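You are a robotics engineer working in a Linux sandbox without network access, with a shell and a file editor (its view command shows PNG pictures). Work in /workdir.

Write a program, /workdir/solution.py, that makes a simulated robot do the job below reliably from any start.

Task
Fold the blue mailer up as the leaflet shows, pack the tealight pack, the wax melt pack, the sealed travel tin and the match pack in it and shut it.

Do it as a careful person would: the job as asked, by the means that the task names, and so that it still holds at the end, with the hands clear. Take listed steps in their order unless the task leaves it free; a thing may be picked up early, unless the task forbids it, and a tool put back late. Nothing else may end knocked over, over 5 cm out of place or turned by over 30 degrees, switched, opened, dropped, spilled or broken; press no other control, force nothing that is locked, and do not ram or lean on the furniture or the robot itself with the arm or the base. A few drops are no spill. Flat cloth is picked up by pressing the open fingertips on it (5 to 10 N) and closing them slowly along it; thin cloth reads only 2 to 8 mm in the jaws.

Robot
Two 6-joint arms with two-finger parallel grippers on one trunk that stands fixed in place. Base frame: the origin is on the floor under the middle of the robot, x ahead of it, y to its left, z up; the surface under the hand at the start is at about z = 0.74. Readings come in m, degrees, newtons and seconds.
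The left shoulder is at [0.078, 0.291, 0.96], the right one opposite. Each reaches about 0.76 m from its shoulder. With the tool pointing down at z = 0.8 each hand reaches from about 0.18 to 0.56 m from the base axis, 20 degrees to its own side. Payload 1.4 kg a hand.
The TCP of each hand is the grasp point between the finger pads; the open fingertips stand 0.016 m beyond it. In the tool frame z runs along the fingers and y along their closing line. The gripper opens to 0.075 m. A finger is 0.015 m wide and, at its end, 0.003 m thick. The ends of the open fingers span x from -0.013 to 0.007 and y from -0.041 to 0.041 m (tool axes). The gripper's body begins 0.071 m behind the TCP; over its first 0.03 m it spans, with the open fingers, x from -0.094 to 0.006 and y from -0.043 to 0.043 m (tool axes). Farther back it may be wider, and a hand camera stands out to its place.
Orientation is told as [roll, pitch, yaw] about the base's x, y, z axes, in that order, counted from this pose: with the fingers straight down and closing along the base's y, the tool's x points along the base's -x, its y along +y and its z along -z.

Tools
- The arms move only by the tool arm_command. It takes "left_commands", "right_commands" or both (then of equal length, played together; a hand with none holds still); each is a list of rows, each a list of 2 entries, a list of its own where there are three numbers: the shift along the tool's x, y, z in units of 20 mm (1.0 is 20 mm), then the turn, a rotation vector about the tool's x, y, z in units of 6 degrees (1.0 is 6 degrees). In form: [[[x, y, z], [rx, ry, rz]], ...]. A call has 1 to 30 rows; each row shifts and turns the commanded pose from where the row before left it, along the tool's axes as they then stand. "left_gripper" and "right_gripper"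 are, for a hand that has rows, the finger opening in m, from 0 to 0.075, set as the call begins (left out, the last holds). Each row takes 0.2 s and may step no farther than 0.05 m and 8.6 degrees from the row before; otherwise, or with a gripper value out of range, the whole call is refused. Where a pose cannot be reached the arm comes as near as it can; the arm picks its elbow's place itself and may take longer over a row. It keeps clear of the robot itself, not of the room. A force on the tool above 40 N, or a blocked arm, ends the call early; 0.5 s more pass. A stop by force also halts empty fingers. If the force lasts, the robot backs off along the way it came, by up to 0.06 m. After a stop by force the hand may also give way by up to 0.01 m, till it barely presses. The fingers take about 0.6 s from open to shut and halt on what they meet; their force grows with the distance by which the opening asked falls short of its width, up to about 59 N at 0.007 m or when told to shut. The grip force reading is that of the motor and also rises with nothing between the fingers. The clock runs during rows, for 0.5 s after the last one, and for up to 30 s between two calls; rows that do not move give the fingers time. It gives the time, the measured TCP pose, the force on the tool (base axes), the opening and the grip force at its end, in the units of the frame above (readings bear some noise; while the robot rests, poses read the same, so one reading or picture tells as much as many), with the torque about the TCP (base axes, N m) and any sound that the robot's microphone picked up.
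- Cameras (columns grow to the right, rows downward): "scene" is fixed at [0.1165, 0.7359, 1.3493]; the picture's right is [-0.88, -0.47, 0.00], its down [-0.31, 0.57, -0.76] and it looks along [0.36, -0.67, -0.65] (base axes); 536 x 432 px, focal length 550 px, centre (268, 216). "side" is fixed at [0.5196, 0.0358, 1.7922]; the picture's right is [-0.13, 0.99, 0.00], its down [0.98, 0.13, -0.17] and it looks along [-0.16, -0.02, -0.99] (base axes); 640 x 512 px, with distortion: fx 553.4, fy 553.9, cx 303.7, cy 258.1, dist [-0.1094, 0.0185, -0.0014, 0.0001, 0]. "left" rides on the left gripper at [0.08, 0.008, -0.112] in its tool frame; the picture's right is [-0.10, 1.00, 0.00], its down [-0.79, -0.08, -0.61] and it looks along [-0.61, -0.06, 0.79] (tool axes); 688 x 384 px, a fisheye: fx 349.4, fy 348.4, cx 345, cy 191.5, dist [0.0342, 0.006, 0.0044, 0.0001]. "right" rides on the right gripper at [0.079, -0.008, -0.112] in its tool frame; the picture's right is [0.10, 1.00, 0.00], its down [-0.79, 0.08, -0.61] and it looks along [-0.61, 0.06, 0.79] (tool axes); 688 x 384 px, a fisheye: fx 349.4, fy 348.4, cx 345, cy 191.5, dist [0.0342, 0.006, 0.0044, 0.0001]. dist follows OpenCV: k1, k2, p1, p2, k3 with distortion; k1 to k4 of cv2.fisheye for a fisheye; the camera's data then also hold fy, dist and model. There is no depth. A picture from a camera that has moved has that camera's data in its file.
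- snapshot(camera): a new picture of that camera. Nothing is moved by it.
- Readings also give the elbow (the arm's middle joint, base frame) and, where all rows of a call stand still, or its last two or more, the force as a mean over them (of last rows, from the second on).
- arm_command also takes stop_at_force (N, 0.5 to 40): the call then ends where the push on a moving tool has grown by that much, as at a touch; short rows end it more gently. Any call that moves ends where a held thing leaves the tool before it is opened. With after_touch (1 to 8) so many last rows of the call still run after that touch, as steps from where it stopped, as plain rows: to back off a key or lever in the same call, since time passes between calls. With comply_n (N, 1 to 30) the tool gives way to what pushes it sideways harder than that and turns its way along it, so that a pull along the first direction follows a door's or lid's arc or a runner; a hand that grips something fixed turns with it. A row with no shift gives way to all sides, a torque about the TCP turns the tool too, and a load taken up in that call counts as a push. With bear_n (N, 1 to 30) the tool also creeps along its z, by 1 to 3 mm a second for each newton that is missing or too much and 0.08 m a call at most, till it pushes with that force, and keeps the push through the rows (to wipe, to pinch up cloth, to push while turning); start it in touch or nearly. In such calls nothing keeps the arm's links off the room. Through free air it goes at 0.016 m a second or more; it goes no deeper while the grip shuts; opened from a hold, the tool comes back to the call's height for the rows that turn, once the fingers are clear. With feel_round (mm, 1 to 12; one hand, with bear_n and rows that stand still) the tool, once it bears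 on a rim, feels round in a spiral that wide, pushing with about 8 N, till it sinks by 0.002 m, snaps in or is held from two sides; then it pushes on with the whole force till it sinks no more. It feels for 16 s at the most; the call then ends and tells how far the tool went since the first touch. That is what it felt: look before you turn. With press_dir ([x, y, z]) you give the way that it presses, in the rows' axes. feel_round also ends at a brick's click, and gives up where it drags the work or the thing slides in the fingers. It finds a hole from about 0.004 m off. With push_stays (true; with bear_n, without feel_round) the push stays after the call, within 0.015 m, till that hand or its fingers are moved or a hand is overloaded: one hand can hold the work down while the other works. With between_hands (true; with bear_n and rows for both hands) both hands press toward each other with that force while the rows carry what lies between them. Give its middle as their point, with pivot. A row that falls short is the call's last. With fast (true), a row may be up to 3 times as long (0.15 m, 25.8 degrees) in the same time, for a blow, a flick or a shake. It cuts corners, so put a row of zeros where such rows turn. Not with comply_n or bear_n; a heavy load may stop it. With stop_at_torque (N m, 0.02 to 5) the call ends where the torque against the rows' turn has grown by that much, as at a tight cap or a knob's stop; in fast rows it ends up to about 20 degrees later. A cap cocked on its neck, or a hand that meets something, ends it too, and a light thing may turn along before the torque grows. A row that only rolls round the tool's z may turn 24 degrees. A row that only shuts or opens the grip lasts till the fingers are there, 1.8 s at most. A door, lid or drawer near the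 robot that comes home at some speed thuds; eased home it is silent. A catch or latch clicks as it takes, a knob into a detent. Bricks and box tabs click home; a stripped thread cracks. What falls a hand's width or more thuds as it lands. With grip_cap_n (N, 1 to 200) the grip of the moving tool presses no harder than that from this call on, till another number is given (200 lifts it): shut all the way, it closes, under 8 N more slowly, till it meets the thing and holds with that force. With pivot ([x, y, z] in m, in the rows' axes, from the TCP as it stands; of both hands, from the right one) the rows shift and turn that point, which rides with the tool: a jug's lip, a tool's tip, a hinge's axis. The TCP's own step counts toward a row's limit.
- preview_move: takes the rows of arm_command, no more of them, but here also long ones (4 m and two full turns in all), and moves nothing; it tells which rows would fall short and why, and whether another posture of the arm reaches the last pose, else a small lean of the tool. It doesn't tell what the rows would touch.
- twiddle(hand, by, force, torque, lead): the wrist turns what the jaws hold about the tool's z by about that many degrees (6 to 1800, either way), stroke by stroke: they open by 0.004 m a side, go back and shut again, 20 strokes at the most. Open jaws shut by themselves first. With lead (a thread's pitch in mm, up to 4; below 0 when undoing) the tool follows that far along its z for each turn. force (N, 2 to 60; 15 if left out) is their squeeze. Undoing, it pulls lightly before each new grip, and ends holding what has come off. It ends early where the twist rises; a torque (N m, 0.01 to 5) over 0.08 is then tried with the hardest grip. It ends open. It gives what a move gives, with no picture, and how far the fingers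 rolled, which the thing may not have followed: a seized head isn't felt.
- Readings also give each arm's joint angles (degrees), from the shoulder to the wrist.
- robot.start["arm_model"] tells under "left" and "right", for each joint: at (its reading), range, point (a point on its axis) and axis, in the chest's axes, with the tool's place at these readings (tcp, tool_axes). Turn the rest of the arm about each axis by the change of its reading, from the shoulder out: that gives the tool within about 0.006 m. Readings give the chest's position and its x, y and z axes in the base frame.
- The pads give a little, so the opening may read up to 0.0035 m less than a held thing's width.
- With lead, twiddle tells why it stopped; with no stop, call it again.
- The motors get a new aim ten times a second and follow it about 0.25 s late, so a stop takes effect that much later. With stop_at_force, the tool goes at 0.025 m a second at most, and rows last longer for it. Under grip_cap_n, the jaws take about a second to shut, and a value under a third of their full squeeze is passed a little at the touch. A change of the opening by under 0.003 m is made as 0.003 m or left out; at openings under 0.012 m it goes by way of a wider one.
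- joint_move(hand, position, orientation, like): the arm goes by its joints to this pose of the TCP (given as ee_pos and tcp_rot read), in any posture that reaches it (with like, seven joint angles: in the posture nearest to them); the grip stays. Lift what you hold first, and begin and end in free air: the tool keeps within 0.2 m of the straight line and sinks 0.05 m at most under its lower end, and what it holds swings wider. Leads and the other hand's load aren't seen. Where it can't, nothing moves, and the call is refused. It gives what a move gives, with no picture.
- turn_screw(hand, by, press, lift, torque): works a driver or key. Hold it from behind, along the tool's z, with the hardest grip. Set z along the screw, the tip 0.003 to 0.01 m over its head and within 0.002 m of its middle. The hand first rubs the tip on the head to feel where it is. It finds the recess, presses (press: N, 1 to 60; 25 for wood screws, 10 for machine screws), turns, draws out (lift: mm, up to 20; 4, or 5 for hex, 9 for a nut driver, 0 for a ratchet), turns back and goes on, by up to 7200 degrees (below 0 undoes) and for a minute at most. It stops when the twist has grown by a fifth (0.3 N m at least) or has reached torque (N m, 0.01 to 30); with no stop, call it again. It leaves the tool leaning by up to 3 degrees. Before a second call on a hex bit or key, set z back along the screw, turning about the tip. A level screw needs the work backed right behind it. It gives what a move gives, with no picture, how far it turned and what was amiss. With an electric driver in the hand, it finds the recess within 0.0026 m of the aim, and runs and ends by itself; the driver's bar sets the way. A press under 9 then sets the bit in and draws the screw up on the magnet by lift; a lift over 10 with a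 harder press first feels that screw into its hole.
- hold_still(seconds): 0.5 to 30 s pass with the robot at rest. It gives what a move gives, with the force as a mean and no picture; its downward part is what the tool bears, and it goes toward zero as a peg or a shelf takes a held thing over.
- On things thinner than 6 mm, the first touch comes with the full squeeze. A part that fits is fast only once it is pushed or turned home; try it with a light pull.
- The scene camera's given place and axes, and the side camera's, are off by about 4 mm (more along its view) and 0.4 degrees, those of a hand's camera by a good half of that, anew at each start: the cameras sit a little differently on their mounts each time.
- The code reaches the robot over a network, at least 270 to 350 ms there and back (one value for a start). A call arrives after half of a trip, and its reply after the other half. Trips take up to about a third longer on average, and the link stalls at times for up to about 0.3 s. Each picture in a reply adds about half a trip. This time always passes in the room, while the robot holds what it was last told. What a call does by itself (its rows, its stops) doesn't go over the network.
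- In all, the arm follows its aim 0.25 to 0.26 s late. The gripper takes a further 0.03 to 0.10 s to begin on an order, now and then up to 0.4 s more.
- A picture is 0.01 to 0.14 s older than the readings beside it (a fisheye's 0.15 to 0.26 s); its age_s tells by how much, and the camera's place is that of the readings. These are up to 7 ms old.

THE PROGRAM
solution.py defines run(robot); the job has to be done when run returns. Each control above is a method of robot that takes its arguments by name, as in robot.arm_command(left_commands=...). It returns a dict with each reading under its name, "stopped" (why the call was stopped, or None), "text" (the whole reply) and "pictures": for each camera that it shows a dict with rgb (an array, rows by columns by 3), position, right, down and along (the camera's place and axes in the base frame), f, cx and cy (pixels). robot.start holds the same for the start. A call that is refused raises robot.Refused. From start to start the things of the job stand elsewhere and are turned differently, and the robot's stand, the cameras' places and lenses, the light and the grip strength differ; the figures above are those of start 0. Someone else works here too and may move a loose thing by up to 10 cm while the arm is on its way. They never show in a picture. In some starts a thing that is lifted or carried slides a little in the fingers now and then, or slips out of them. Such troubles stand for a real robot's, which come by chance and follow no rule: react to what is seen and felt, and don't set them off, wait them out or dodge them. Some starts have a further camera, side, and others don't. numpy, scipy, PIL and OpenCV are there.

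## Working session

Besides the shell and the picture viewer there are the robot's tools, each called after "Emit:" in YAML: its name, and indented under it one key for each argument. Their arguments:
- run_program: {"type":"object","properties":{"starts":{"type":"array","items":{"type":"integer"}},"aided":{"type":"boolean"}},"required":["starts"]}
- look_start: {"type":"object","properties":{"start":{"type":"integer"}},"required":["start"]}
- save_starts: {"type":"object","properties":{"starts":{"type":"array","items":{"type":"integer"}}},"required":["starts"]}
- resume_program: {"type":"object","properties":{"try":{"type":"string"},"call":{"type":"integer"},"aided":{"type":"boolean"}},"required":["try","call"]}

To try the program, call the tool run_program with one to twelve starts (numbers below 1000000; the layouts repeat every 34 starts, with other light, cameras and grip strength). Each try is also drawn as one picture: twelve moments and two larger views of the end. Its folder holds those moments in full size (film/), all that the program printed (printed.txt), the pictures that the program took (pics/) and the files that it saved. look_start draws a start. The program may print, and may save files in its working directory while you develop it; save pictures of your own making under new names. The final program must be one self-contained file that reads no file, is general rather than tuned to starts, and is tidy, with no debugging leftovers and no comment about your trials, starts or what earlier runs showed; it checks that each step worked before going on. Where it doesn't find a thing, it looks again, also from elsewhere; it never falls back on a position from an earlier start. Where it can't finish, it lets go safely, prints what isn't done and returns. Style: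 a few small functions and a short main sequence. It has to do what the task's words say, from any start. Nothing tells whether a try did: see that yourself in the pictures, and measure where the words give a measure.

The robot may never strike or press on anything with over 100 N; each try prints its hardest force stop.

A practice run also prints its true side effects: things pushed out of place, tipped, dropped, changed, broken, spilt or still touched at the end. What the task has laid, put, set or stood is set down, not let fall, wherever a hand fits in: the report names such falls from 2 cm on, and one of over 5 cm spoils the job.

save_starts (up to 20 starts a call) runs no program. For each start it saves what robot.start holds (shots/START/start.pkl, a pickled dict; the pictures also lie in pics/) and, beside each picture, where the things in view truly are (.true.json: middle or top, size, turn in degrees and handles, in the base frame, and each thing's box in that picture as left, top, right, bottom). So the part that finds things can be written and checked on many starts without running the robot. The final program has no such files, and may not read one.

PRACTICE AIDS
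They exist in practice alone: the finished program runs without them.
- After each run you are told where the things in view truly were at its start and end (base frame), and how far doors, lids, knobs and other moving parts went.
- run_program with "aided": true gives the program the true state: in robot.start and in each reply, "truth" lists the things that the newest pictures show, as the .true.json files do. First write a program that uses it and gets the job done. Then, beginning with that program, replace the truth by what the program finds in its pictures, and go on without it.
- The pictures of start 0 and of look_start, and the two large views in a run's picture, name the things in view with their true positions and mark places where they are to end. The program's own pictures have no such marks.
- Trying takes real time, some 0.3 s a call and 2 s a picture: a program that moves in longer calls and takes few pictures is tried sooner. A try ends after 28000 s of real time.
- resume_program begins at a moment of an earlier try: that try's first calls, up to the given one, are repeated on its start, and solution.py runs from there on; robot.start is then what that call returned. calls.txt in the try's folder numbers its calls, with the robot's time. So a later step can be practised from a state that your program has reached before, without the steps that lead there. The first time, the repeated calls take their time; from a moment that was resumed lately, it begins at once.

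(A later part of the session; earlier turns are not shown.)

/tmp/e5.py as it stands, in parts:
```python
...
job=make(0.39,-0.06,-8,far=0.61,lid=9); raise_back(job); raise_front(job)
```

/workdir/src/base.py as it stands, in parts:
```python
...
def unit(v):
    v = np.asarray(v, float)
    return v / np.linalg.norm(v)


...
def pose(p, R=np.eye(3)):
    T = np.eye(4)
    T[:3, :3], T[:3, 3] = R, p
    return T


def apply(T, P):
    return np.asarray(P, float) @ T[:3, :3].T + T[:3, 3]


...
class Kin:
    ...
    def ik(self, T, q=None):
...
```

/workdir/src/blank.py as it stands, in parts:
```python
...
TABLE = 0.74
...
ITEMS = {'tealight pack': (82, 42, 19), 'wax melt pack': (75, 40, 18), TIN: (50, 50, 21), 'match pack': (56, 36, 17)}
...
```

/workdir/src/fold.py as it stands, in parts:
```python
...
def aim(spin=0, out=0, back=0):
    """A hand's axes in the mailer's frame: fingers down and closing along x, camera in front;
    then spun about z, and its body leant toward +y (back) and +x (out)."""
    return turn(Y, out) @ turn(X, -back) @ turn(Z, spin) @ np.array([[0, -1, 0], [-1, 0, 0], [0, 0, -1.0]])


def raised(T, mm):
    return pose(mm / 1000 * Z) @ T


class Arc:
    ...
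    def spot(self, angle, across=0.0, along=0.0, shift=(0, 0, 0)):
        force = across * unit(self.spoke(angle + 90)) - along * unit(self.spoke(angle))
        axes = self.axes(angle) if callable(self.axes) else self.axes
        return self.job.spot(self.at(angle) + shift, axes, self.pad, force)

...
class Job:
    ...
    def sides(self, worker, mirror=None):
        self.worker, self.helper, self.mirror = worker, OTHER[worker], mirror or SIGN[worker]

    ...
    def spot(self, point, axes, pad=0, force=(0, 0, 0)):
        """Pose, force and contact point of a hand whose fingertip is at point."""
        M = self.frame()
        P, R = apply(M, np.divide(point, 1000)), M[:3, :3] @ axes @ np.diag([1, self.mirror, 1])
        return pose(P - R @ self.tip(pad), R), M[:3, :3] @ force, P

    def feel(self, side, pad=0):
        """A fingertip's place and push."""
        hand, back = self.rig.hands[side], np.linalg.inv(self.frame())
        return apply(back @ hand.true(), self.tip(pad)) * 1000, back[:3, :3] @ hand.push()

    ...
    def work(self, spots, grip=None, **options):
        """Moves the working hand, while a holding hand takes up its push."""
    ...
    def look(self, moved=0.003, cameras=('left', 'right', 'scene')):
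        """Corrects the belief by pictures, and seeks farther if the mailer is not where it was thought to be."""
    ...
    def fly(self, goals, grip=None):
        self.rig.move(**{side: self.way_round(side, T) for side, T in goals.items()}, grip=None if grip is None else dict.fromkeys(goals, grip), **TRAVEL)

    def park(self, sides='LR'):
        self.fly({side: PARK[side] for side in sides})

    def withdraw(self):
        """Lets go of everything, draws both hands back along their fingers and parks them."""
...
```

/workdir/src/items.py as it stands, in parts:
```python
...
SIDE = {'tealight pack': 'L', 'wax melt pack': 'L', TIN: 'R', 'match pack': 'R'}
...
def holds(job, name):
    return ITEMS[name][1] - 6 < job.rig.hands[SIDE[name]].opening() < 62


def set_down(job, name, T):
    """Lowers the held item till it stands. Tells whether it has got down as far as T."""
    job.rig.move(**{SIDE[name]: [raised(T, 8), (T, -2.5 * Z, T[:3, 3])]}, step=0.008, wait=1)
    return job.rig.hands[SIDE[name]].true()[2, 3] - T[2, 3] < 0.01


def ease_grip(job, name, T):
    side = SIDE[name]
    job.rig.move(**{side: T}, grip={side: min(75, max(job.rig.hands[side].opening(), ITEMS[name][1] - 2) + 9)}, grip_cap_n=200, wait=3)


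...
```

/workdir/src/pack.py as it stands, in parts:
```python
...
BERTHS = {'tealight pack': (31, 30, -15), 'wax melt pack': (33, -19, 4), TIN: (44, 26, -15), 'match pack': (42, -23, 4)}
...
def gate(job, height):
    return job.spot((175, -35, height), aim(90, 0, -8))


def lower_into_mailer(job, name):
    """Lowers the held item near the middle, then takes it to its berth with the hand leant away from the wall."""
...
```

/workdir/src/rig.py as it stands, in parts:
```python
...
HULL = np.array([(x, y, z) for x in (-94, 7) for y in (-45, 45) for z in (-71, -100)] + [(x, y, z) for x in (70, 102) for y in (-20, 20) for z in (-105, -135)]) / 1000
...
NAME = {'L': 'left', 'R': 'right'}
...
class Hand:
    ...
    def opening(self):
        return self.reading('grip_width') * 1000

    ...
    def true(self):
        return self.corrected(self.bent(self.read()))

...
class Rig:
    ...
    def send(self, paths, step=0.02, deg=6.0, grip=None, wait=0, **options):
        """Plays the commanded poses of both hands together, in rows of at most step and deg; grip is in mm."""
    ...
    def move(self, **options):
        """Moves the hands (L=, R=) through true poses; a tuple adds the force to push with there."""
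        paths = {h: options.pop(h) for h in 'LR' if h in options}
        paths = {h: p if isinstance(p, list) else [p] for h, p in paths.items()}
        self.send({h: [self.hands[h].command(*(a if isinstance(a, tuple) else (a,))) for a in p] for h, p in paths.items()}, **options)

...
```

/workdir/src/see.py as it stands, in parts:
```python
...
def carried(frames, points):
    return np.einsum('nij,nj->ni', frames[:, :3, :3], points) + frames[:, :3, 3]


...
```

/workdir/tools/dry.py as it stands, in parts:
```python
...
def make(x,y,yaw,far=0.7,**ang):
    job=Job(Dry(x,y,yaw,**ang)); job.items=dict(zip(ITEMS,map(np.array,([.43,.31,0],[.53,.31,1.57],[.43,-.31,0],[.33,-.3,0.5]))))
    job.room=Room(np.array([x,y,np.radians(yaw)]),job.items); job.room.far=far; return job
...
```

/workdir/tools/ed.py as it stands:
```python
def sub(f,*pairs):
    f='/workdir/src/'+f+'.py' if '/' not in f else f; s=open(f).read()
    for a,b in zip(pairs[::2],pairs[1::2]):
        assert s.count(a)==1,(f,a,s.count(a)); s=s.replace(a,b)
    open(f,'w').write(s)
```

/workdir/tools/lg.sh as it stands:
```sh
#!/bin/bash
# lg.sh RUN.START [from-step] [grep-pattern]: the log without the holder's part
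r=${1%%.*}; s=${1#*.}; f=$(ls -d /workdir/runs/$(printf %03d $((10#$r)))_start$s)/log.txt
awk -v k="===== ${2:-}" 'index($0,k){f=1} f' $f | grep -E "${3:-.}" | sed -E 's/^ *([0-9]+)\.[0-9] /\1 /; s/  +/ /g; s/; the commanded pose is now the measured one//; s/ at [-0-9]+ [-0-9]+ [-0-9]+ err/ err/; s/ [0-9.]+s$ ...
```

```bash
cd /workdir; cat > /tmp/p1.py <<'E'
import sys; sys.path.insert(0,'/workdir/tools')
from ed import sub
sub('rig','''        """Whether the arm can stand at T, with some room to its joints' ends and to the robot's body."""
        hull = apply(T, HULL)
        return ((hull[:, 0] > 0.175) | (hull[:, 2] > 0.888)).all() and self.kin.ik(T)[1] > 8
''','''        """Whether the arm can stand at T, with some room to its joints' ends, to its full stretch and to the robot's body."""
        hull, farther = apply(T, HULL), pose(0.015 * unit(T[:3, 3] - self.kin.point[0])) @ T
        return ((hull[:, 0] > 0.175) | (hull[:, 2] > 0.888)).all() and self.kin.ik(T)[1] > 8 and self.kin.ik(farther)[1] > 0
''','np.degrees(abs(sprung).max()) / 13','np.degrees(abs(sprung).max()) / 12.3')
sub('fold','''            for path, grip in (([T], hand.opening()), ([T], hand.opening() + 18), ([back, raised(back, 60)], None)):
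                try:
                    self.rig.send({side: path}, grip=grip and {side: grip}, step=0.012, wait=2, grip_cap_n=200)
''','''            for path, options in (([T], {}), ([T], dict(grip={side: hand.opening() + 18}, grip_cap_n=200)), ([back, raised(back, 60)], {})):
                try:
                    self.rig.send({side: path}, step=0.012, wait=2, **options)
''','self.items, self.room, self.latched, self.packed = {}, None, set(), set()','self.items, self.room, self.latched, self.packed, self.carried = {}, None, set(), set(), None')
sub('items','''            if holds(job, name):
                return held
''','''            if holds(job, name):
                job.carried = name, T
                return held
''','''    side = SIDE[name]
    job.rig.move(**{side: T}, grip={side: min(75, max(job.rig.hands[side].opening(), ITEMS[name][1] - 2) + 9)}, grip_cap_n=200, wait=3)
''','''    side, job.carried = SIDE[name], None
    job.rig.move(**{side: T}, grip={side: min(75, max(job.rig.hands[side].opening(), ITEMS[name][1] - 2) + 9)}, grip_cap_n=200, wait=3)


def put_back(job):
    """After a mishap: sets an item that is still in the jaws down where it was taken from."""
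    if job.carried and holds(job, job.carried[0]):
        name, T = job.carried
        side, now = SIDE[name], job.rig.hands[SIDE[name]].true()
        job.rig.move(**{side: raised(now, max(0, 1000 * (TABLE + 0.1 - now[2, 3])))}, step=0.012)
        job.fly({side: raised(T, 40)})
        set_down(job, name, T)
        ease_grip(job, name, T)
''')
sub('pack','''    """Lowers the held item near the middle, then takes it to its berth with the hand leant away from the wall."""
    x, y, lean = BERTHS[name]
    for _ in range(3):
        job.work([job.spot((x - 14, y * 0.4, 85), aim(90, 0, -8))])
        job.look(0.006, (NAME[job.worker], 'scene'))
        job.work([job.spot((x - 14, y * 0.4, 34), aim(90, 0, min(lean, 0)))], step=0.012)
        if job.feel(job.worker)[0][2] < 46:
            floor = 6 + ITEMS[name][1] / 2 * np.sin(np.radians(abs(lean)))
            job.work([job.spot((x, y, floor + 22), aim(90, 0, lean))], step=0.008)
            berth = job.spot((x, y, floor), aim(90, 0, lean))[0]
            set_down(job, name, berth)
            ease_grip(job, name, berth)
            job.work([job.spot((x, y * 0.7, 45), aim(90, 0, lean)), job.spot((x, y * 0.4, 85), aim(90, 0, -8))], step=0.012)
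            return
''','''    """Lowers the held item near the middle with the hand leant away from the lid, then takes it to its berth."""
    x, y, lean = BERTHS[name]
    for _ in range(3):
        job.work([job.spot((x - 14, y * 0.4, 85), ENTRY)])
        job.look(0.006, (NAME[job.worker], 'scene'))
        job.work([job.spot((x - 14, y * 0.4, 36), ENTRY)], step=0.012)
        if job.feel(job.worker)[0][2] < 46:
            floor = 6 + ITEMS[name][1] / 2 * np.sin(np.radians(abs(lean)))
            job.work([job.spot((x, y, floor + 22), aim(90, 0, lean))], step=0.008)
            berth = job.spot((x, y, floor), aim(90, 0, lean))[0]
            set_down(job, name, berth)
            ease_grip(job, name, berth)
            job.work([job.spot((x, y, floor + 22), aim(90, 0, lean)), job.spot((x, y * 0.4, 45), ENTRY), job.spot((x, y * 0.4, 85), ENTRY)], step=0.012)
            return
''','''(42, -23, 4)}
''','''(42, -23, 4)}
ENTRY = aim(90, 0, -20)
''','return job.spot((175, -35, height), aim(90, 0, -8))','return job.spot((175, -35, height), aim(90, 0, -12))')
sub('main','''        except (Failed, job.rig.robot.Refused):
            job.withdraw()
''','''        except (Failed, job.rig.robot.Refused):
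            with suppress(Failed):
                put_back(job)
            job.withdraw()
''')
sub('base','import re\n','import re\nfrom contextlib import suppress\n')
sub('fold','''                try:
                    self.rig.send({side: path}, step=0.012, wait=2, **options)
                except Failed:
                    pass
''','''                with suppress(Failed):
                    self.rig.send({side: path}, step=0.012, wait=2, **options)
''','''            try:
                self.park(side)
            except Failed:
                pass
''','''            with suppress(Failed):
                self.park(side)
''','self.holding, self.braced = None, False\n        busy','self.holding, self.braced, self.carried = None, False, None\n        busy')
E
python3 /tmp/p1.py; sed -n 1,80p tools/model.py; cat /tmp/e5.py
```

```text
import sys; sys.path.insert(0,'/workdir/tools'); sys.path.insert(0,'/workdir/src')
from kins import *
from blank import *
from scipy.spatial import ConvexHull, cKDTree
def boxv(x,y,z): return np.array([[a,b,c] for a in x for b in y for c in z],float)
def cyl(a,b,r,n=10):
    a,b=np.array(a,float),np.array(b,float); d=unit(b-a); u=unit(np.cross(d,[.3,.5,.8])); v=np.cross(d,u)
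    return np.array([p+r*(np.cos(t)*u+np.sin(t)*v) for p in (a,b) for t in np.arange(n)*2*np.pi/n])
SECT=[(16,-6,2.5),(-10,-31,7.5),(-30,-50,15),(-50,-70,26),(-58,-78,29),(-72,-80,29)]
def hand_parts(w,h='L'):
    w=w*1000; P=[]
    for s in (-1,1):
        for (z0,x0,t0),(z1,x1,t1) in zip(SECT,SECT[1:]):
            P.append(('f%+d'%s,np.vstack([boxv((x0,7),(s*w/2,s*(w/2+t0)),(z0,)),boxv((x1,7),(s*w/2,s*(w/2+t1)),(z1,))])))
    P.append(('rail',boxv((-94,7),(-45,45),(-100,-71))))
    P.append(('motor',cyl((-44,0,-100),(-44,0,-170),30)))
    y=8 if h=='L' else -8
    P.append(('rod',cyl((-15,0,-128),(85,y,-121),5,6)))
    P.append(('cam',boxv((-12,12),(-12,12),(-12,12))@turn([0,1,0],37).T+[87,y,-121]))
    return [(n,v/1000) for n,v in P]
def arm_parts(h,T,w,q0=None):
    K=KIN[h]; q,m=K.ik(T,q0); F,pts,ax=K.fk(q)
    P=[(n,apply(T,v)) for n,v in hand_parts(w,h)]
    wc=apply(T,[-0.044,0,-0.166])
    P.append(('j6',cyl(wc-0.03*unit(pts[4]-wc),pts[4]+0.04*unit(pts[4]-wc),0.033)))
    P.append(('j5',cyl(pts[3]-0.038*ax[3],pts[3]+0.038*ax[3],0.035)))
    P.append(('j56',cyl(pts[3],pts[4],0.033)))
    P.append(('fore',cyl(pts[2],pts[3],0.038)))
    P.append(('upper',cyl(pts[1],pts[2],0.042)))
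    return P,q,m
def mailer_parts(M,ang):
    Ps=panel_poses(ang); out=[]
    for n,(_,_,_,o) in PANELS.items():
        v=np.array([[x/1000,y/1000,z] for x,y in o for z in (0,CARD)])
        out.append((n,apply(M@Ps[n],v)))
    return out
def gjk(A,B):
    # distance between convex hulls (Gilbert's algorithm with small QP)
    from scipy.optimize import nnls
    S=[A[0]-B[0]]; v=S[0]
    for _ in range(30):
        p=A[np.argmin(A@v)]-B[np.argmax(B@v)]
        if v@v-v@p<1e-9+1e-3*(v@v): break
        S.append(p); W=np.array(S)
        l,_=nnls(np.vstack([W.T*100,np.ones(len(W))*10]),[0,0,0,10]); l/=l.sum()
        v=l@W; S=[s for s,k in zip(S,l) if k>1e-9]
        if v@v<1e-10: return 0.0
    return float(np.linalg.norm(v))
def clearance(P,Q,limit=0.04,skip=()):
    out={}
    for n,a in P:
        lo,hi=a.min(0),a.max(0)
        for m,b in Q:
            if (n,m) in skip: continue
            if np.linalg.norm(np.maximum(0,np.maximum(lo-b.max(0),b.min(0)-hi)))>limit: continue
            d=gjk(a,b)
            if d<limit: out[n,m]=min(out.get((n,m),1),d)
    return sorted((round(d*1000),k[0],k[1]) for k,d in out.items())
def lowest(P): 
    return sorted((round((v[:,2].min()-0.74)*1000),n) for n,v in P if not n.startswith('f') )[0]
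def render(groups,view,centre,scale=1400,size=(520,440)):
    az,el=np.radians(view); d=np.array([np.cos(el)*np.cos(az),np.cos(el)*np.sin(az),-np.sin(el)])
    r=np.array([np.sin(az),-np.cos(az),0]); dn=np.cross(d,r); B=np.array([r,dn,d])
    W,H=size; img=np.full((H,W,3),235,np.uint8); zb=np.full((H,W),9.,np.float32)
    for parts,col in groups:
        for n,v in parts:
            try: hull=ConvexHull(v)
            except Exception: continue
            c=(v-centre)@B.T; uv=c[:,:2]*scale+[W/2,H/2]
            for tri,eq in zip(hull.simplices,hull.equations):
                nn=B@eq[:3]
                if nn[2]>-1e-3: continue
                t=uv[tri]; x0,y0=np.maximum(np.floor(t.min(0)).astype(int),0); x1,y1=np.minimum(np.ceil(t.max(0)).astype(int)+1,[W,H])
                if x1<=x0 or y1<=y0: continue
                m=np.zeros((y1-y0,x1-x0),np.uint8); cv2.fillConvexPoly(m,np.round((t-[x0,y0])*16).astype(np.int32),1,shift=4)
                X,Y=np.meshgrid(np.arange(x0,x1),np.arange(y0,y1))
                z=c[tri[0],2]-(nn[0]*(X-t[0,0])+nn[1]*(Y-t[0,1]))/scale/nn[2]
                z=np.clip(z,c[tri,2].min(),c[tri,2].max())
                k=(m>0)&(z<zb[y0:y1,x0:x1]); zb[y0:y1,x0:x1][k]=z[k]
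                img[y0:y1,x0:x1][k]=np.array(col)*(0.55+0.45*abs(nn@unit([.4,.5,.75])))
import sys; sys.path.insert(0,'/workdir/tools')
from dry import *
import dry
def lk(job,*a,**k):
    if job.angle('lid')==7: job.expect(lid=9)
    if job.angle('back')==80: job.expect(back=90)
Job.look=lk
job=make(0.39,-0.06,-8,far=0.61,lid=9); raise_back(job); raise_front(job)
```

```bash
cd /workdir; cat > /tmp/d7.py <<'E'
import sys; sys.path.insert(0,'/workdir/tools')
from dry import *
F=dict(outerL=90,outerR=90,topL=80,topR=80,innerL=99,innerR=99,fearL=90,fearR=90,bearL=90,bearR=90,front=90,back=89)
for lid in (5,):
  job=make(0.392,0,-90,far=0.61,lid=lid,tuck=3,**F); job.latched={'L','R'}
  for name in ('tealight pack','wax melt pack'):
    job.sides(SIDE[name]); job.rig.hands['L'].item=40; job.rig.hands['L'].w=40; job.rig.on=False; job.work([gate(job,45)]); job.rig.on=True; job.work([gate(job,85)]); lower_into_mailer(job,name); job.work([gate(job,85)])
E
python3 /tmp/d7.py
```

```text
 2 <module>:7 
 3 lower_into_mailer:22 
 4 lower_into_mailer:24 
 5 lower_into_mailer:27 L back:f=6(@0) L lid:f=0(@0) L lid:rail=3(@0) L tuck:j56=6(@0) L tuck:j6=0(@0)
 6 set_down:97 L back:f=6(@0) L base:f=2(@1) L lid:f=0(@0) L lid:j6=0(@1) L lid:rail=4(@0) L tuck:j56=6(@0) L tuck:j6=0(@0)
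 7 ease_grip:103 L back:f=2(@0) L base:f=1(@0) L lid:f=0(@0) L lid:j6=0(@0) L lid:rail=4(@0) L tuck:j56=7(@0) L tuck:j6=0(@0)
 8 lower_into_mailer:31 L back:f=2(@0) L lid:f=0(@0) L lid:rail=3(@0) L tuck:j56=6(@0) L tuck:j6=0(@0)
 9 <module>:7 
11 <module>:7 
12 lower_into_mailer:22 
13 lower_into_mailer:24 L front:f=6(@0)
14 lower_into_mailer:27 L front:f=10(@0) L lid:j6=2(@0) L tuck:j56=0(@0) L tuck:j6=0(@0)
15 set_down:97 L base:f=3(@1) L front:f=5(@1) L lid:j6=0(@0) L tuck:j56=0(@0) L tuck:j6=0(@0) L wingR:j6=11(@1)
16 ease_grip:103 L base:f=2(@0) L front:f=1(@0) L lid:j6=0(@0) L tuck:j56=0(@0) L tuck:j6=0(@0) L wingR:j6=11(@0)
17 lower_into_mailer:31 L front:f=8(@0) L lid:j6=2(@0) L tuck:j56=0(@0) L tuck:j6=0(@0)
18 <module>:7 
```

```bash
cd /workdir; W=170 tools/lg.sh 066.6 fold_flaps | head -50; W=170 tools/lg.sh 066.5 fold_flaps | head -30
```

```text
744 c390 ===== fold_flaps
748 c391 fly | R 298 -197 176 e 5 -2 1 F -0.6 0.3 -0.8 w74.9
751 c392 hover | L -32 -55 97 e -2 3 1 F -0.4 0.1 -0.4 w39.9
751 c395 #121 LOOK hover n349 ag0.98 err -8 -2 -0
755 c396 pinch | L -32 -52 39 e -2 6 3 F 0.2 0.3 -1.3 w39.9
757 c397 pinch | L -32 -55 39 e -2 3 3 F 0.3 0.4 -1.5 w2.6
759 c398 carry | L -50 -68 38 e 0 5 2 F 0.4 0.3 -1.3 w2.6
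760 c399 let_go | L -31 -53 39 e -1 5 3 F 0.4 0.4 -1.4 w2.6
762 c400 let_go | L -30 -53 38 e -0 5 2 F 0.3 0.2 -1.2 w39.6
764 c401 let_go | L -34 -55 92 e -4 3 -4 F -0.7 -0.4 1.8 w39.6
764 c404 #124 LOOK face_robot n420 ag0.97 err -9 -1 -0
769 c405 clamp_lid | L -150 63 121 e -3 3 -1 F 0.8 0.5 -0.6 w49.5
769 c408 #127 LOOK clamp_lid n474 ag0.94 err -9 -1 1
774 c409 clamp_lid | L -69 63 95 e -2 3 3 F 1.3 0.9 -1.0 w49.5
776 c410 clamp_lid | L -69 63 94 e -2 2 2 F 0.9 0.5 -1.1 w2.3
778 c411 bear | L -69 62 93 e -2 1 1 F 1.4 2.0 -8.0 w2.3
781 c412 swing | L -69 62 93 e -2 1 1 F 1.5 2.0 -8.0 w2.3 | R 98 107 212 e 6 -2 -0 F -1.2 0.5 -0.7 w61.7
781 c415 #130 LOOK swing n277 ag0.96 err -9 -1 -0
786 c416 swing | L -68 60 94 e -1 2 2 F 1.4 2.0 -7.8 w2.3 | R 35 111 207 e 4 -1 -7 F 0.1 0.4 0.6 w61.7
788 c417 sweep | L -69 60 94 e -2 2 2 F -1.8 3.5 -8.5 w2.3 | R 34 90 212 e 2 -10 -5 F -0.3 -3.6 0.5 w61.4
788 c417 felt tuck 0>16.1 T3.4
790 c418 sweep | L -70 60 94 e -3 2 2 F -0.2 3.0 -7.1 w2.3 | R 34 88 213 e 2 -2 -3 F 0.4 -2.9 -0.5 w61.4
790 c418 felt tuck 15>19.1 T3.0
791 c419 sweep | L -70 60 95 e -3 3 2 F 0.5 2.7 -6.2 w2.3 | R 34 85 215 e 2 4 1 F 0.0 -2.9 -1.5 w61.4
791 c419 felt tuck 30>23.5 T3.2
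793 c420 sweep | L -70 60 94 e -3 2 2 F 0.3 2.5 -4.5 w2.3 | R 34 80 214 e 2 8 5 F -0.3 -3.5 -3.2 w61.4
793 c420 felt tuck 43>30.0 T4.5
794 c421 sweep | L -70 60 95 e -2 2 3 F -0.5 2.0 -2.3 w2.3 | R 35 75 211 e 3 6 4 F -1.2 -3.8 -5.0 w61.4
794 c421 felt tuck 50>39.8 T5.9
796 c422 sweep | L -70 61 94 e -3 3 2 F -0.5 1.4 0.2 w2.3 | R 39 41 184 e 7 -24 -17 F -1.7 -0.5 -4.3 w61.7
796 c422 felt tuck 60>86.2 T4.3
798 c423 sweep | L -70 61 95 e -3 3 3 F 1.5 1.5 -2.6 w2.3 | R 41 42 163 e 9 -18 -30 F -0.0 0.7 0.6 w61.7
798 c423 felt tuck 75>108.9 T-0.4
800 c424 sweep | L -71 61 94 e -3 3 2 F 2.2 2.6 -8.8 w2.3 | R 33 56 181 e 1 -2 -2 F -0.3 0.5 0.4 w61.7
800 c424 felt tuck 90>92.6 T-0.4
801 c425 sweep | L -70 60 94 e -3 3 2 F 1.7 2.1 -8.9 w2.3 | R 34 56 175 e 2 -2 3 F -1.3 0.4 -0.6 w61.7
801 c425 felt tuck 105>100.2 T0.7
802 c426 sweep | L -70 60 94 e -3 3 2 F 2.1 1.8 -7.3 w2.3 | R 35 57 167 e 3 -2 -2 F -1.0 0.7 -0.7 w61.7
802 c426 felt tuck 110>111.9 T0.9
804 c427 release | L -71 60 94 e -4 3 2 F 2.1 2.2 -8.3 w2.3 | R 36 54 167 e 4 -4 -8 F 0.4 0.4 1.0 w61.7
806 c428 release | L -71 60 94 e -3 3 2 F 2.0 2.2 -8.3 w2.3 | R 93 67 236 e 2 -2 -7 F 0.2 0.6 1.2 w61.7
806 c431 #133 LOOK release n316 ag0.97 err -9 -0 -1 tuck=40(34)
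811 c432 swing | L -69 60 94 e -4 3 2 F 2.4 2.4 -8.4 w2.3 | R 172 105 108 e 3 -3 -2 F -1.4 1.7 -0.6 w61.7
811 c435 #136 LOOK swing n371 ag0.97 err -9 0 -0 tuck=39(34)
815 c436 swing | L -69 61 94 e -5 4 2 F 2.6 2.3 -8.4 w2.3 | R 118 105 100 e 3 -4 -5 F -0.8 1.4 -0.1 w61.7
817 c437 sweep | L -70 62 95 e -6 5 2 F 0.8 5.4 -8.9 w2.3 | R 117 85 100 e -1 -8 -6 F -0.1 -1.7 0.7 w61.4
817 c437 felt wing 5>17.7 T1.7
818 c438 sweep | L -69 61 94 e -5 4 2 F 2.5 4.3 -8.5 w2.3 | R 120 82 102 e 4 2 -5 F -1.1 -1.4 0.4 w61.4
818 c438 felt wing 25>20.7 T1.6
820 c439 sweep | L -68 61 94 e -4 4 2 F 2.5 3.7 -8.4 w2.3 | R 116 71 102 e 6 1 -5 F -2.9 -1.1 0.1 w61.7
691 c385 ===== fold_flaps
694 c386 fly | R 316 -196 173 e -0 -1 -2 F -0.3 -0.0 1.7 w75.1
697 c387 hover | L -33 -54 98 e -3 4 2 F 0.7 0.1 -1.2 w40.0
697 c390 #121 LOOK hover n332 ag0.98 err -6 2 1
700 c391 pinch | L -30 -55 39 e -0 3 3 F 0.8 0.3 -1.5 w40.0
702 c392 pinch | L -31 -55 39 e -1 3 3 F 0.9 0.3 -1.6 w2.5
704 c393 carry | L -34 -87 39 e -1 6 3 F 1.1 0.2 -2.0 w2.5
705 c394 let_go | L -32 -52 39 e -2 6 3 F 1.1 0.4 -2.1 w2.5
706 c395 let_go | L -32 -53 39 e -2 5 3 F 1.1 0.4 -2.0 w39.6
708 c396 let_go | L -33 -54 93 e -3 4 -3 F 0.0 -0.2 1.3 w39.6
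708 c399 #124 LOOK face_robot n356 ag0.97 err -8 2 1
713 c400 clamp_lid | L -148 61 122 e -1 3 1 F 0.5 -0.5 -0.1 w49.7
713 c403 #127 LOOK clamp_lid n362 ag0.92 err -8 2 0
717 c404 clamp_lid | L -70 62 95 e -3 3 3 F 1.3 0.0 -0.8 w49.7
718 c405 clamp_lid | L -69 62 94 e -2 2 2 F 1.8 1.1 -0.6 w2.3
720 c406 bear | L -70 62 93 e -3 2 1 F 1.5 1.0 -7.7 w2.3
724 c407 swing | L -69 62 94 e -2 2 1 F 1.6 1.2 -7.7 w2.3 | R 92 107 213 e -0 -1 0 F 0.0 -0.6 0.2 w61.9
724 c410 #130 LOOK swing n291 ag0.95 err -8 3 -1
727 c411 swing | L -70 60 93 e -2 2 1 F 1.1 0.7 -7.6 w2.3 | R 29 106 208 e -2 -3 -6 F 1.3 -0.4 1.2 w61.9
730 c412 sweep | L -71 60 93 e -3 2 1 F -2.0 2.5 -8.1 w2.5 | R 29 87 213 e -3 -9 -4 F 0.9 -4.5 1.0 w61.6
730 c412 felt tuck 0>14.6 T4.2
731 c413 sweep | L -70 60 93 e -3 2 1 F -1.3 1.9 -6.3 w2.5 | R 30 85 214 e -2 -1 -2 F 1.4 -4.5 -0.2 w61.6
731 c413 felt tuck 15>17.9 T4.4
732 c414 sweep | L -71 60 93 e -3 2 1 F -0.9 1.7 -4.7 w2.5 | R 29 81 215 e -3 4 1 F 1.5 -5.2 -1.7 w61.6
732 c414 felt tuck 30>24.4 T5.5
733 c415 sweep | L -71 60 93 e -3 2 1 F -1.1 1.2 -2.5 w2.5 | R 29 71 210 e -3 2 2 F 0.9 -4.7 -3.4 w61.6
733 c415 felt tuck 44>40.6 T5.8
735 c416 sweep | L -70 60 93 e -3 2 1 F -0.6 0.4 -0.5 w2.5 | R 28 58 194 e -3 -4 -7 F 1.8 -3.2 -3.2 w61.7
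735 c416 felt tuck 59>70.5 T4.2
736 c417 sweep | L -69 60 94 e -2 1 2 F 0.6 0.0 -1.4 w2.3 | R 29 54 189 e -3 -3 -3 F 0.8 -1.3 -3.2 w61.7
```

```bash
cd /workdir; python3 /tmp/w1.py 066_start1 066_start5 066_start4 066_start12 066_start13 066_start11 2>&1 | cut -c1-100 | awk '/start/{n=0} {n++; if(n<=11)print}'; W=150 tools/lg.sh 067.1 shut_lid | head -50
```

```text
066_start1
 c521 tilt 0 phi 9 theta 116  onlid 27 ontuck 48  F 1.5 -3.5 w46
 c522 tilt 2 phi 18 theta 121  onlid 36 ontuck 48  F 0.4 -4.9 w45
 c523 tilt 11 phi 34 theta 128  onlid 40 ontuck 43  F -0.3 -4.4 w39
 c525 tilt 25 phi 52 theta 125  onlid 39 ontuck 40  F 0.6 -4.3 w39
 c526 tilt 32 phi 62 theta 122  onlid 38 ontuck 37  F 2.7 -6.1 w38
 c527 tilt 39 phi 72 theta 119  onlid 37 ontuck 35  F 4.3 -6.5 w39
 c528 tilt 5 phi 32 theta 109  onlid 48 ontuck 59  F -2.4 -10.0 w65
 c561 tilt -0 phi 11 theta 120  onlid 32 ontuck 48  F 1.3 -1.6 w45
 c562 tilt 1 phi 24 theta 122  onlid 41 ontuck 47  F 0.3 -2.9 w45
 c563 tilt 11 phi 40 theta 129  onlid 43 ontuck 41  F -0.8 -2.2 w38
066_start5
 c484 tilt -1 phi 7 theta 109  onlid 20 ontuck 46  F 2.8 -5.7 w45
 c485 tilt -3 phi 35 theta 108  onlid 38 ontuck 36  F 2.9 -3.4 w45
 c486 tilt 6 phi 55 theta 101  onlid 34 ontuck 25  F 2.5 -2.4 w40
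 c488 tilt 21 phi 67 theta 111  onlid 38 ontuck 28  F 0.9 -0.3 w40
 c489 tilt 29 phi 74 theta 106  onlid 35 ontuck 27  F 0.9 -0.5 w40
 c490 tilt 37 phi 81 theta 109  onlid 36 ontuck 29  F 0.7 -0.7 w40
 c491 tilt -0 phi 72 theta 49  onlid 44 ontuck 25  F -1.0 -1.8 w64
 c492 tilt -5 phi 89 theta -12  onlid 42 ontuck 23  F -0.8 -13.7 w64
 c525 tilt -2 phi 17 theta 110  onlid 29 ontuck 44  F 2.9 -3.3 w46
 c526 tilt -2 phi 38 theta 110  onlid 39 ontuck 35  F 1.8 -2.4 w45
066_start4
 c475 tilt -1 phi 9 theta 109  onlid 22 ontuck 46  F 2.0 -4.8 w46
 c476 tilt 0 phi 27 theta 117  onlid 38 ontuck 43  F 0.7 -3.3 w45
 c477 tilt 10 phi 41 theta 122  onlid 39 ontuck 38  F -0.5 -3.0 w39
 c479 tilt 24 phi 56 theta 121  onlid 39 ontuck 37  F -0.3 -2.4 w39
 c480 tilt 32 phi 63 theta 120  onlid 37 ontuck 37  F 0.1 -3.3 w39
 c481 tilt 39 phi 72 theta 118  onlid 37 ontuck 36  F 1.7 -4.5 w39
 c482 tilt 1 phi 68 theta 62  onlid 44 ontuck 28  F -1.9 -1.9 w64
 c483 tilt -3 phi 93 theta -16  onlid 38 ontuck 26  F -3.3 -9.0 w64
066_start12
 c495 tilt 0 phi 8 theta 113  onlid 23 ontuck 47  F 1.7 -4.0 w45
 c496 tilt 2 phi 21 theta 119  onlid 36 ontuck 47  F 0.1 -4.1 w46
 c497 tilt 11 phi 35 theta 127  onlid 40 ontuck 42  F -0.6 -4.0 w39
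 c499 tilt 25 phi 50 theta 125  onlid 39 ontuck 41  F -0.0 -4.0 w39
 c500 tilt 32 phi 59 theta 120  onlid 36 ontuck 38  F 3.4 -7.6 w39
 c501 tilt 39 phi 71 theta 117  onlid 35 ontuck 35  F 4.7 -7.5 w39
 c502 tilt 1 phi 71 theta 48  onlid 40 ontuck 29  F -1.2 -2.6 w64
 c503 tilt -4 phi 93 theta -15  onlid 35 ontuck 30  F -2.1 -10.6 w64
066_start13
 c455 tilt -1 phi 12 theta 108  onlid 23 ontuck 44  F 2.8 -4.2 w45
 c456 tilt -2 phi 35 theta 106  onlid 36 ontuck 36  F 2.1 -2.7 w45
 c457 tilt 8 phi 49 theta 108  onlid 35 ontuck 31  F 1.5 -3.2 w41
 c459 tilt 22 phi 63 theta 103  onlid 32 ontuck 30  F 1.4 -2.8 w41
 c460 tilt 30 phi 70 theta 100  onlid 30 ontuck 30  F 2.9 -4.2 w41
 c461 tilt 38 phi 78 theta 98  onlid 29 ontuck 30  F 3.6 -4.5 w41
 c462 tilt -2 phi 79 theta 16  onlid 27 ontuck 36  F -0.1 -1.2 w63
 c463 tilt -5 phi 93 theta -14  onlid 27 ontuck 37  F -0.5 -12.0 w63
066_start11
 c563 tilt -0 phi 8 theta 117  onlid 27 ontuck 48  F 2.0 -3.3 w46
 c564 tilt 2 phi 18 theta 125  onlid 41 ontuck 51  F 0.2 -3.3 w45
 c565 tilt 12 phi 34 theta 130  onlid 42 ontuck 44  F -1.0 -2.8 w39
 c567 tilt 26 phi 50 theta 128  onlid 41 ontuck 42  F -1.1 -2.1 w39
 c568 tilt 33 phi 60 theta 125  onlid 40 ontuck 40  F 0.4 -3.5 w39
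 c569 tilt 40 phi 70 theta 123  onlid 39 ontuck 38  F 0.2 -3.0 w39
 c570 tilt 7 phi 34 theta 113  onlid 52 ontuck 61  F -3.5 -7.0 w65
 c603 tilt 0 phi 8 theta 122  onlid 31 ontuck 50  F 1.0 -1.9 w45
 c604 tilt 2 phi 20 theta 125  onlid 42 ontuck 50  F 0.0 -2.8 w45
 c605 tilt 11 phi 39 theta 129  onlid 43 ontuck 42  F -0.8 -2.2 w39
886 c510 ===== shut_lid
888 c511 bring_lid_down | L 192 -16 191 e 2 4 1 F -0.2 0.1 -0.9 w45.5
888 c513 #2 PEEK err 0 3 1 outerL=90(90) topL=80(80) innerL=99(99) wingL=89(92) outerR=89(90) topR=80(80) innerR=99(99) fearR=90(90) bearR=90(90) wing
892 c514 hover | R -128 -51 93 e -3 0 3 F 4.9 1.6 -1.1 w0.0
892 c517 #5 LOOK hover n472 ag0.94 err 0 3 1 front=93(90) wingR=87(92)
896 c518 steady | R -90 -49 64 e -10 2 4 F 10.2 1.6 -8.4 w0.0
896 c521 #8 LOOK steady n419 ag0.94 err -0 2 1 back=90(90) wingR=87(92)
901 c522 bring_lid_down | L -1 55 231 e 2 -2 4 F -0.0 0.3 -1.2 w45.5 | R -91 -49 63 e -8 3 3 F 8.1 1.1 -8.2 w0.0
901 c524 #10 PEEK err -0 2 1 tuck=56(57)
905 c525 bring_lid_down | L 2 23 150 e 5 2 -4 F 0.0 1.6 -3.9 w45.5 | R -91 -48 63 e -8 3 3 F 7.6 -0.1 -8.2 w0.0
905 c527 #12 PEEK err -0 2 1 lid=-1(10) tuck=56(112)
909 c528 bring_lid_down | L 2 12 133 e 5 12 -2 F 0.1 -0.1 -3.7 w44.7 | R -90 -49 63 e -7 3 3 F 7.5 0.4 -8.1 w0.0
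909 c530 #14 PEEK err 1 1 0 lid=-1(17) tuck=56(124)
912 c531 bring_lid_down | L 3 -1 121 e 6 12 4 F -1.2 -0.4 -4.6 w38.3 | R -90 -49 63 e -7 2 3 F 7.3 0.8 -8.1 w0.0
912 c533 #16 PEEK err 2 0 -1 lid=-1(30) tuck=56(130)
916 c534 bring_lid_down | R -171 -52 94 e -1 -1 4 F 1.7 0.4 -0.8 w0.0
916 c536 #18 PEEK err 2 0 0
919 c537 bring_lid_down | L 2 -19 101 e 6 6 3 F -1.5 0.7 -4.5 w38.3
919 c539 #20 PEEK err 2 0 0 lid=-1(49) fearL=90(90)
921 c540 bring_lid_down | L 2 -27 89 e 5 2 3 F -2.7 3.0 -6.5 w38.3
921 c542 #22 PEEK err 3 1 -1 lid=-1(59) tuck=56(126)
924 c543 bring_lid_down | L 2 -33 74 e 6 -0 1 F -2.8 4.6 -7.0 w38.3
924 c545 #24 PEEK err 3 1 -1 lid=-1(70)
927 c546 press_lid | L -1 -9 114 e 2 37 26 F -4.6 -2.4 -10.0 w63.5
927 c548 #26 PEEK err 4 4 -1 lid=-1(30) tuck=56(98)
932 c549 press_lid | L 2 -30 180 e 5 1 -4 F 0.3 -0.5 0.9 w65.0
932 c551 #28 PEEK err 36 -2 -1 tuck=56(70)
936 c552 fly | L 321 -132 174 e 3 -1 -1 F 0.0 -0.0 1.1 w65.0 | R -345 -98 175 e -4 -1 0 F 0.2 0.3 -0.5 w0.0
936 c556 #32 LOOK shut_lid n578 ag0.95 err 1 2 1
936 c556 FAILED the lid does not stay shut
936 c559 #35 PEEK failed err 1 2 1 front=93(?) back=90(?) lid=28(?) tuck=71(?) outerL=90(90) topL=80(80) innerL=99(99) fearL=90(?) bearL=90(?) wingL=9
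```

```bash
cd /workdir; W=190 tools/lg.sh 066.5 shut_lid | grep -v hover | head -48
```

```text
815 c473 ===== shut_lid
817 c474 bring_lid_down | L 192 -16 190 e 2 4 -0 F -0.2 -0.2 -0.2 w44.8
824 c479 steady | R -84 -51 62 e -4 -0 2 F 3.2 0.1 -7.9 w0.0
824 c482 #151 LOOK steady n451 ag0.95 err -8 3 0
828 c483 bring_lid_down | L -4 61 231 e -1 4 2 F -0.3 0.2 -0.4 w44.8 | R -85 -50 62 e -4 1 2 F 3.2 0.2 -8.0 w0.0
832 c484 bring_lid_down | L 1 25 156 e 5 3 1 F -1.0 2.8 -5.7 w45.2 | R -85 -50 62 e -4 1 2 F 2.0 -1.4 -8.3 w0.0
834 c485 bring_lid_down | L 2 -8 126 e 5 -8 -9 F 0.1 2.9 -3.4 w45.2 | R -85 -50 62 e -4 1 2 F 1.9 -1.2 -8.3 w0.0
837 c486 bring_lid_down | L 2 -28 106 e 5 -15 -12 F 0.1 2.5 -2.4 w40.3 | R -84 -50 62 e -3 1 2 F 1.0 -0.9 -8.4 w0.0
839 c487 bring_lid_down | R -167 -54 90 e 3 -3 0 F -2.0 -0.4 1.0 w0.0
841 c488 bring_lid_down | L 5 -32 85 e 8 -8 -13 F 0.3 0.9 -0.3 w40.1
842 c489 bring_lid_down | L 5 -37 74 e 8 -8 -13 F 0.0 0.9 -0.5 w40.1
844 c490 bring_lid_down | L 6 -37 63 e 9 -5 -12 F 0.1 0.7 -0.7 w40.3
846 c491 press_lid | L 4 -41 84 e 8 5 -5 F -0.8 -1.0 -1.8 w64.3
851 c492 press_lid | L 2 -46 67 e 6 4 2 F -2.4 -0.8 -13.7 w64.3
857 c493 press_lid | L 0 -33 178 e 4 5 -6 F 0.4 -0.5 1.7 w64.3
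861 c494 fly | L 317 -132 175 e -1 4 1 F 0.0 -0.3 -0.8 w64.3 | R -340 -119 172 e 2 -2 -3 F -0.3 -0.0 2.5 w0.0
861 c498 #155 LOOK shut_lid n513 ag0.96 err -9 2 0
861 c498 !! WITHDRAW the lid does not stay shut
861 c499 #156 PEEK failed err -9 2 0 front=92(?) back=89(?) lid=55(?) tuck=82(?) outerL=89(90) topL=80(80) innerL=99(99) fearL=90(?) bearL=90(?) wingL=90(92) outerR=90(90) topR=80(81) innerR
865 c500 fly | L 310 -156 175 e -0 4 1 F 0.1 -0.3 -0.8 w64.3
865 c500 joint_move
867 c502 fly | R -346 -120 173 e 2 -1 -2 F -0.2 -0.1 1.8 w0.0
867 c502 joint_move
868 c507 #160 LOOK regain n587 ag0.97 err -8 2 1
874 c508 bring_lid_down | L 193 -20 190 e 3 -0 0 F -0.5 -0.0 -0.5 w45.2
881 c513 steady | R -86 -49 62 e -6 2 2 F 6.1 1.2 -7.5 w0.0
881 c516 #166 LOOK steady n384 ag0.95 err -7 3 0
886 c517 open_lid | L 127 -81 139 e 1 0 -2 F -0.1 0.2 0.0 w34.2 | R -88 -49 62 e -7 3 2 F 6.3 1.2 -7.5 w0.0
895 c519 open_lid | L 53 112 188 e -3 -2 2 F 1.1 -0.9 -0.3 w34.4 | R -87 -49 62 e -6 3 2 F 4.7 0.4 -7.7 w0.0
897 c520 open_lid | L 124 14 210 e -2 -2 -5 F 2.0 -1.1 0.7 w34.2 | R -87 -49 62 e -6 3 2 F 4.7 0.4 -7.7 w0.0
897 c523 #169 LOOK open_lid n411 ag0.93 err -8 3 1 lid=-4(-1)
904 c524 bring_lid_down | L -7 67 237 e -4 7 6 F 1.3 -2.2 -0.9 w45.2 | R -87 -49 61 e -4 3 1 F 4.2 0.6 -7.3 w0.0
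908 c525 bring_lid_down | L -0 11 144 e 3 -6 -9 F 0.3 2.9 -3.3 w45.5 | R -87 -49 61 e -4 3 1 F 4.3 -0.1 -7.4 w0.0
911 c526 bring_lid_down | L 0 -10 122 e 4 -7 -11 F 0.6 1.8 -2.4 w45.2 | R -87 -49 61 e -4 3 1 F 4.6 0.4 -7.3 w0.0
911 c527 !! bring_lid_down stopped in row 3 (left hand): the held thing left the tool
915 c528 bring_lid_down | L 0 -22 106 e 4 -6 -9 F 0.5 0.5 -1.8 w38.5 | R -85 -48 61 e -2 4 1 F 1.9 -0.1 -7.2 w0.0
918 c529 bring_lid_down | R -171 -51 83 e 1 -2 -7 F -4.5 -3.1 2.9 w0.0
919 c530 bring_lid_down | L -1 -34 85 e 2 -6 -11 F 1.3 -0.6 0.5 w38.3
921 c531 bring_lid_down | L -1 -38 72 e 3 -7 -11 F 1.6 -1.3 1.1 w38.3
923 c532 bring_lid_down | L -2 -37 66 e 1 -3 -5 F 0.8 -0.6 -1.3 w40.3
925 c533 press_lid | L 5 -53 75 e 8 -5 -11 F -0.2 -1.3 0.7 w64.3
930 c534 press_lid | L 3 -55 61 e 7 -2 -1 F -1.9 -0.9 -12.6 w64.1
936 c535 press_lid | L -0 -40 172 e 3 2 -9 F 0.9 -0.9 2.7 w64.3
939 c536 fly | L 302 -169 174 e -2 5 -0 F -0.4 -0.7 0.1 w64.3 | R -348 -115 174 e 5 -2 -0 F 0.6 0.2 0.2 w0.0
939 c540 #173 LOOK shut_lid n596 ag0.97 err -7 2 -0 front=94(90) lid=92(92) tuck=83(88)
939 c543 #176 PEEK end err -7 2 -0 front=94(90) back=91(91) lid=92(92) tuck=83(88) outerL=89(90) topL=80(80) innerL=99(99) fearL=90(?) bearL=90(?) wingL=90(?) outerR=90(90) topR=80(82) inner
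```

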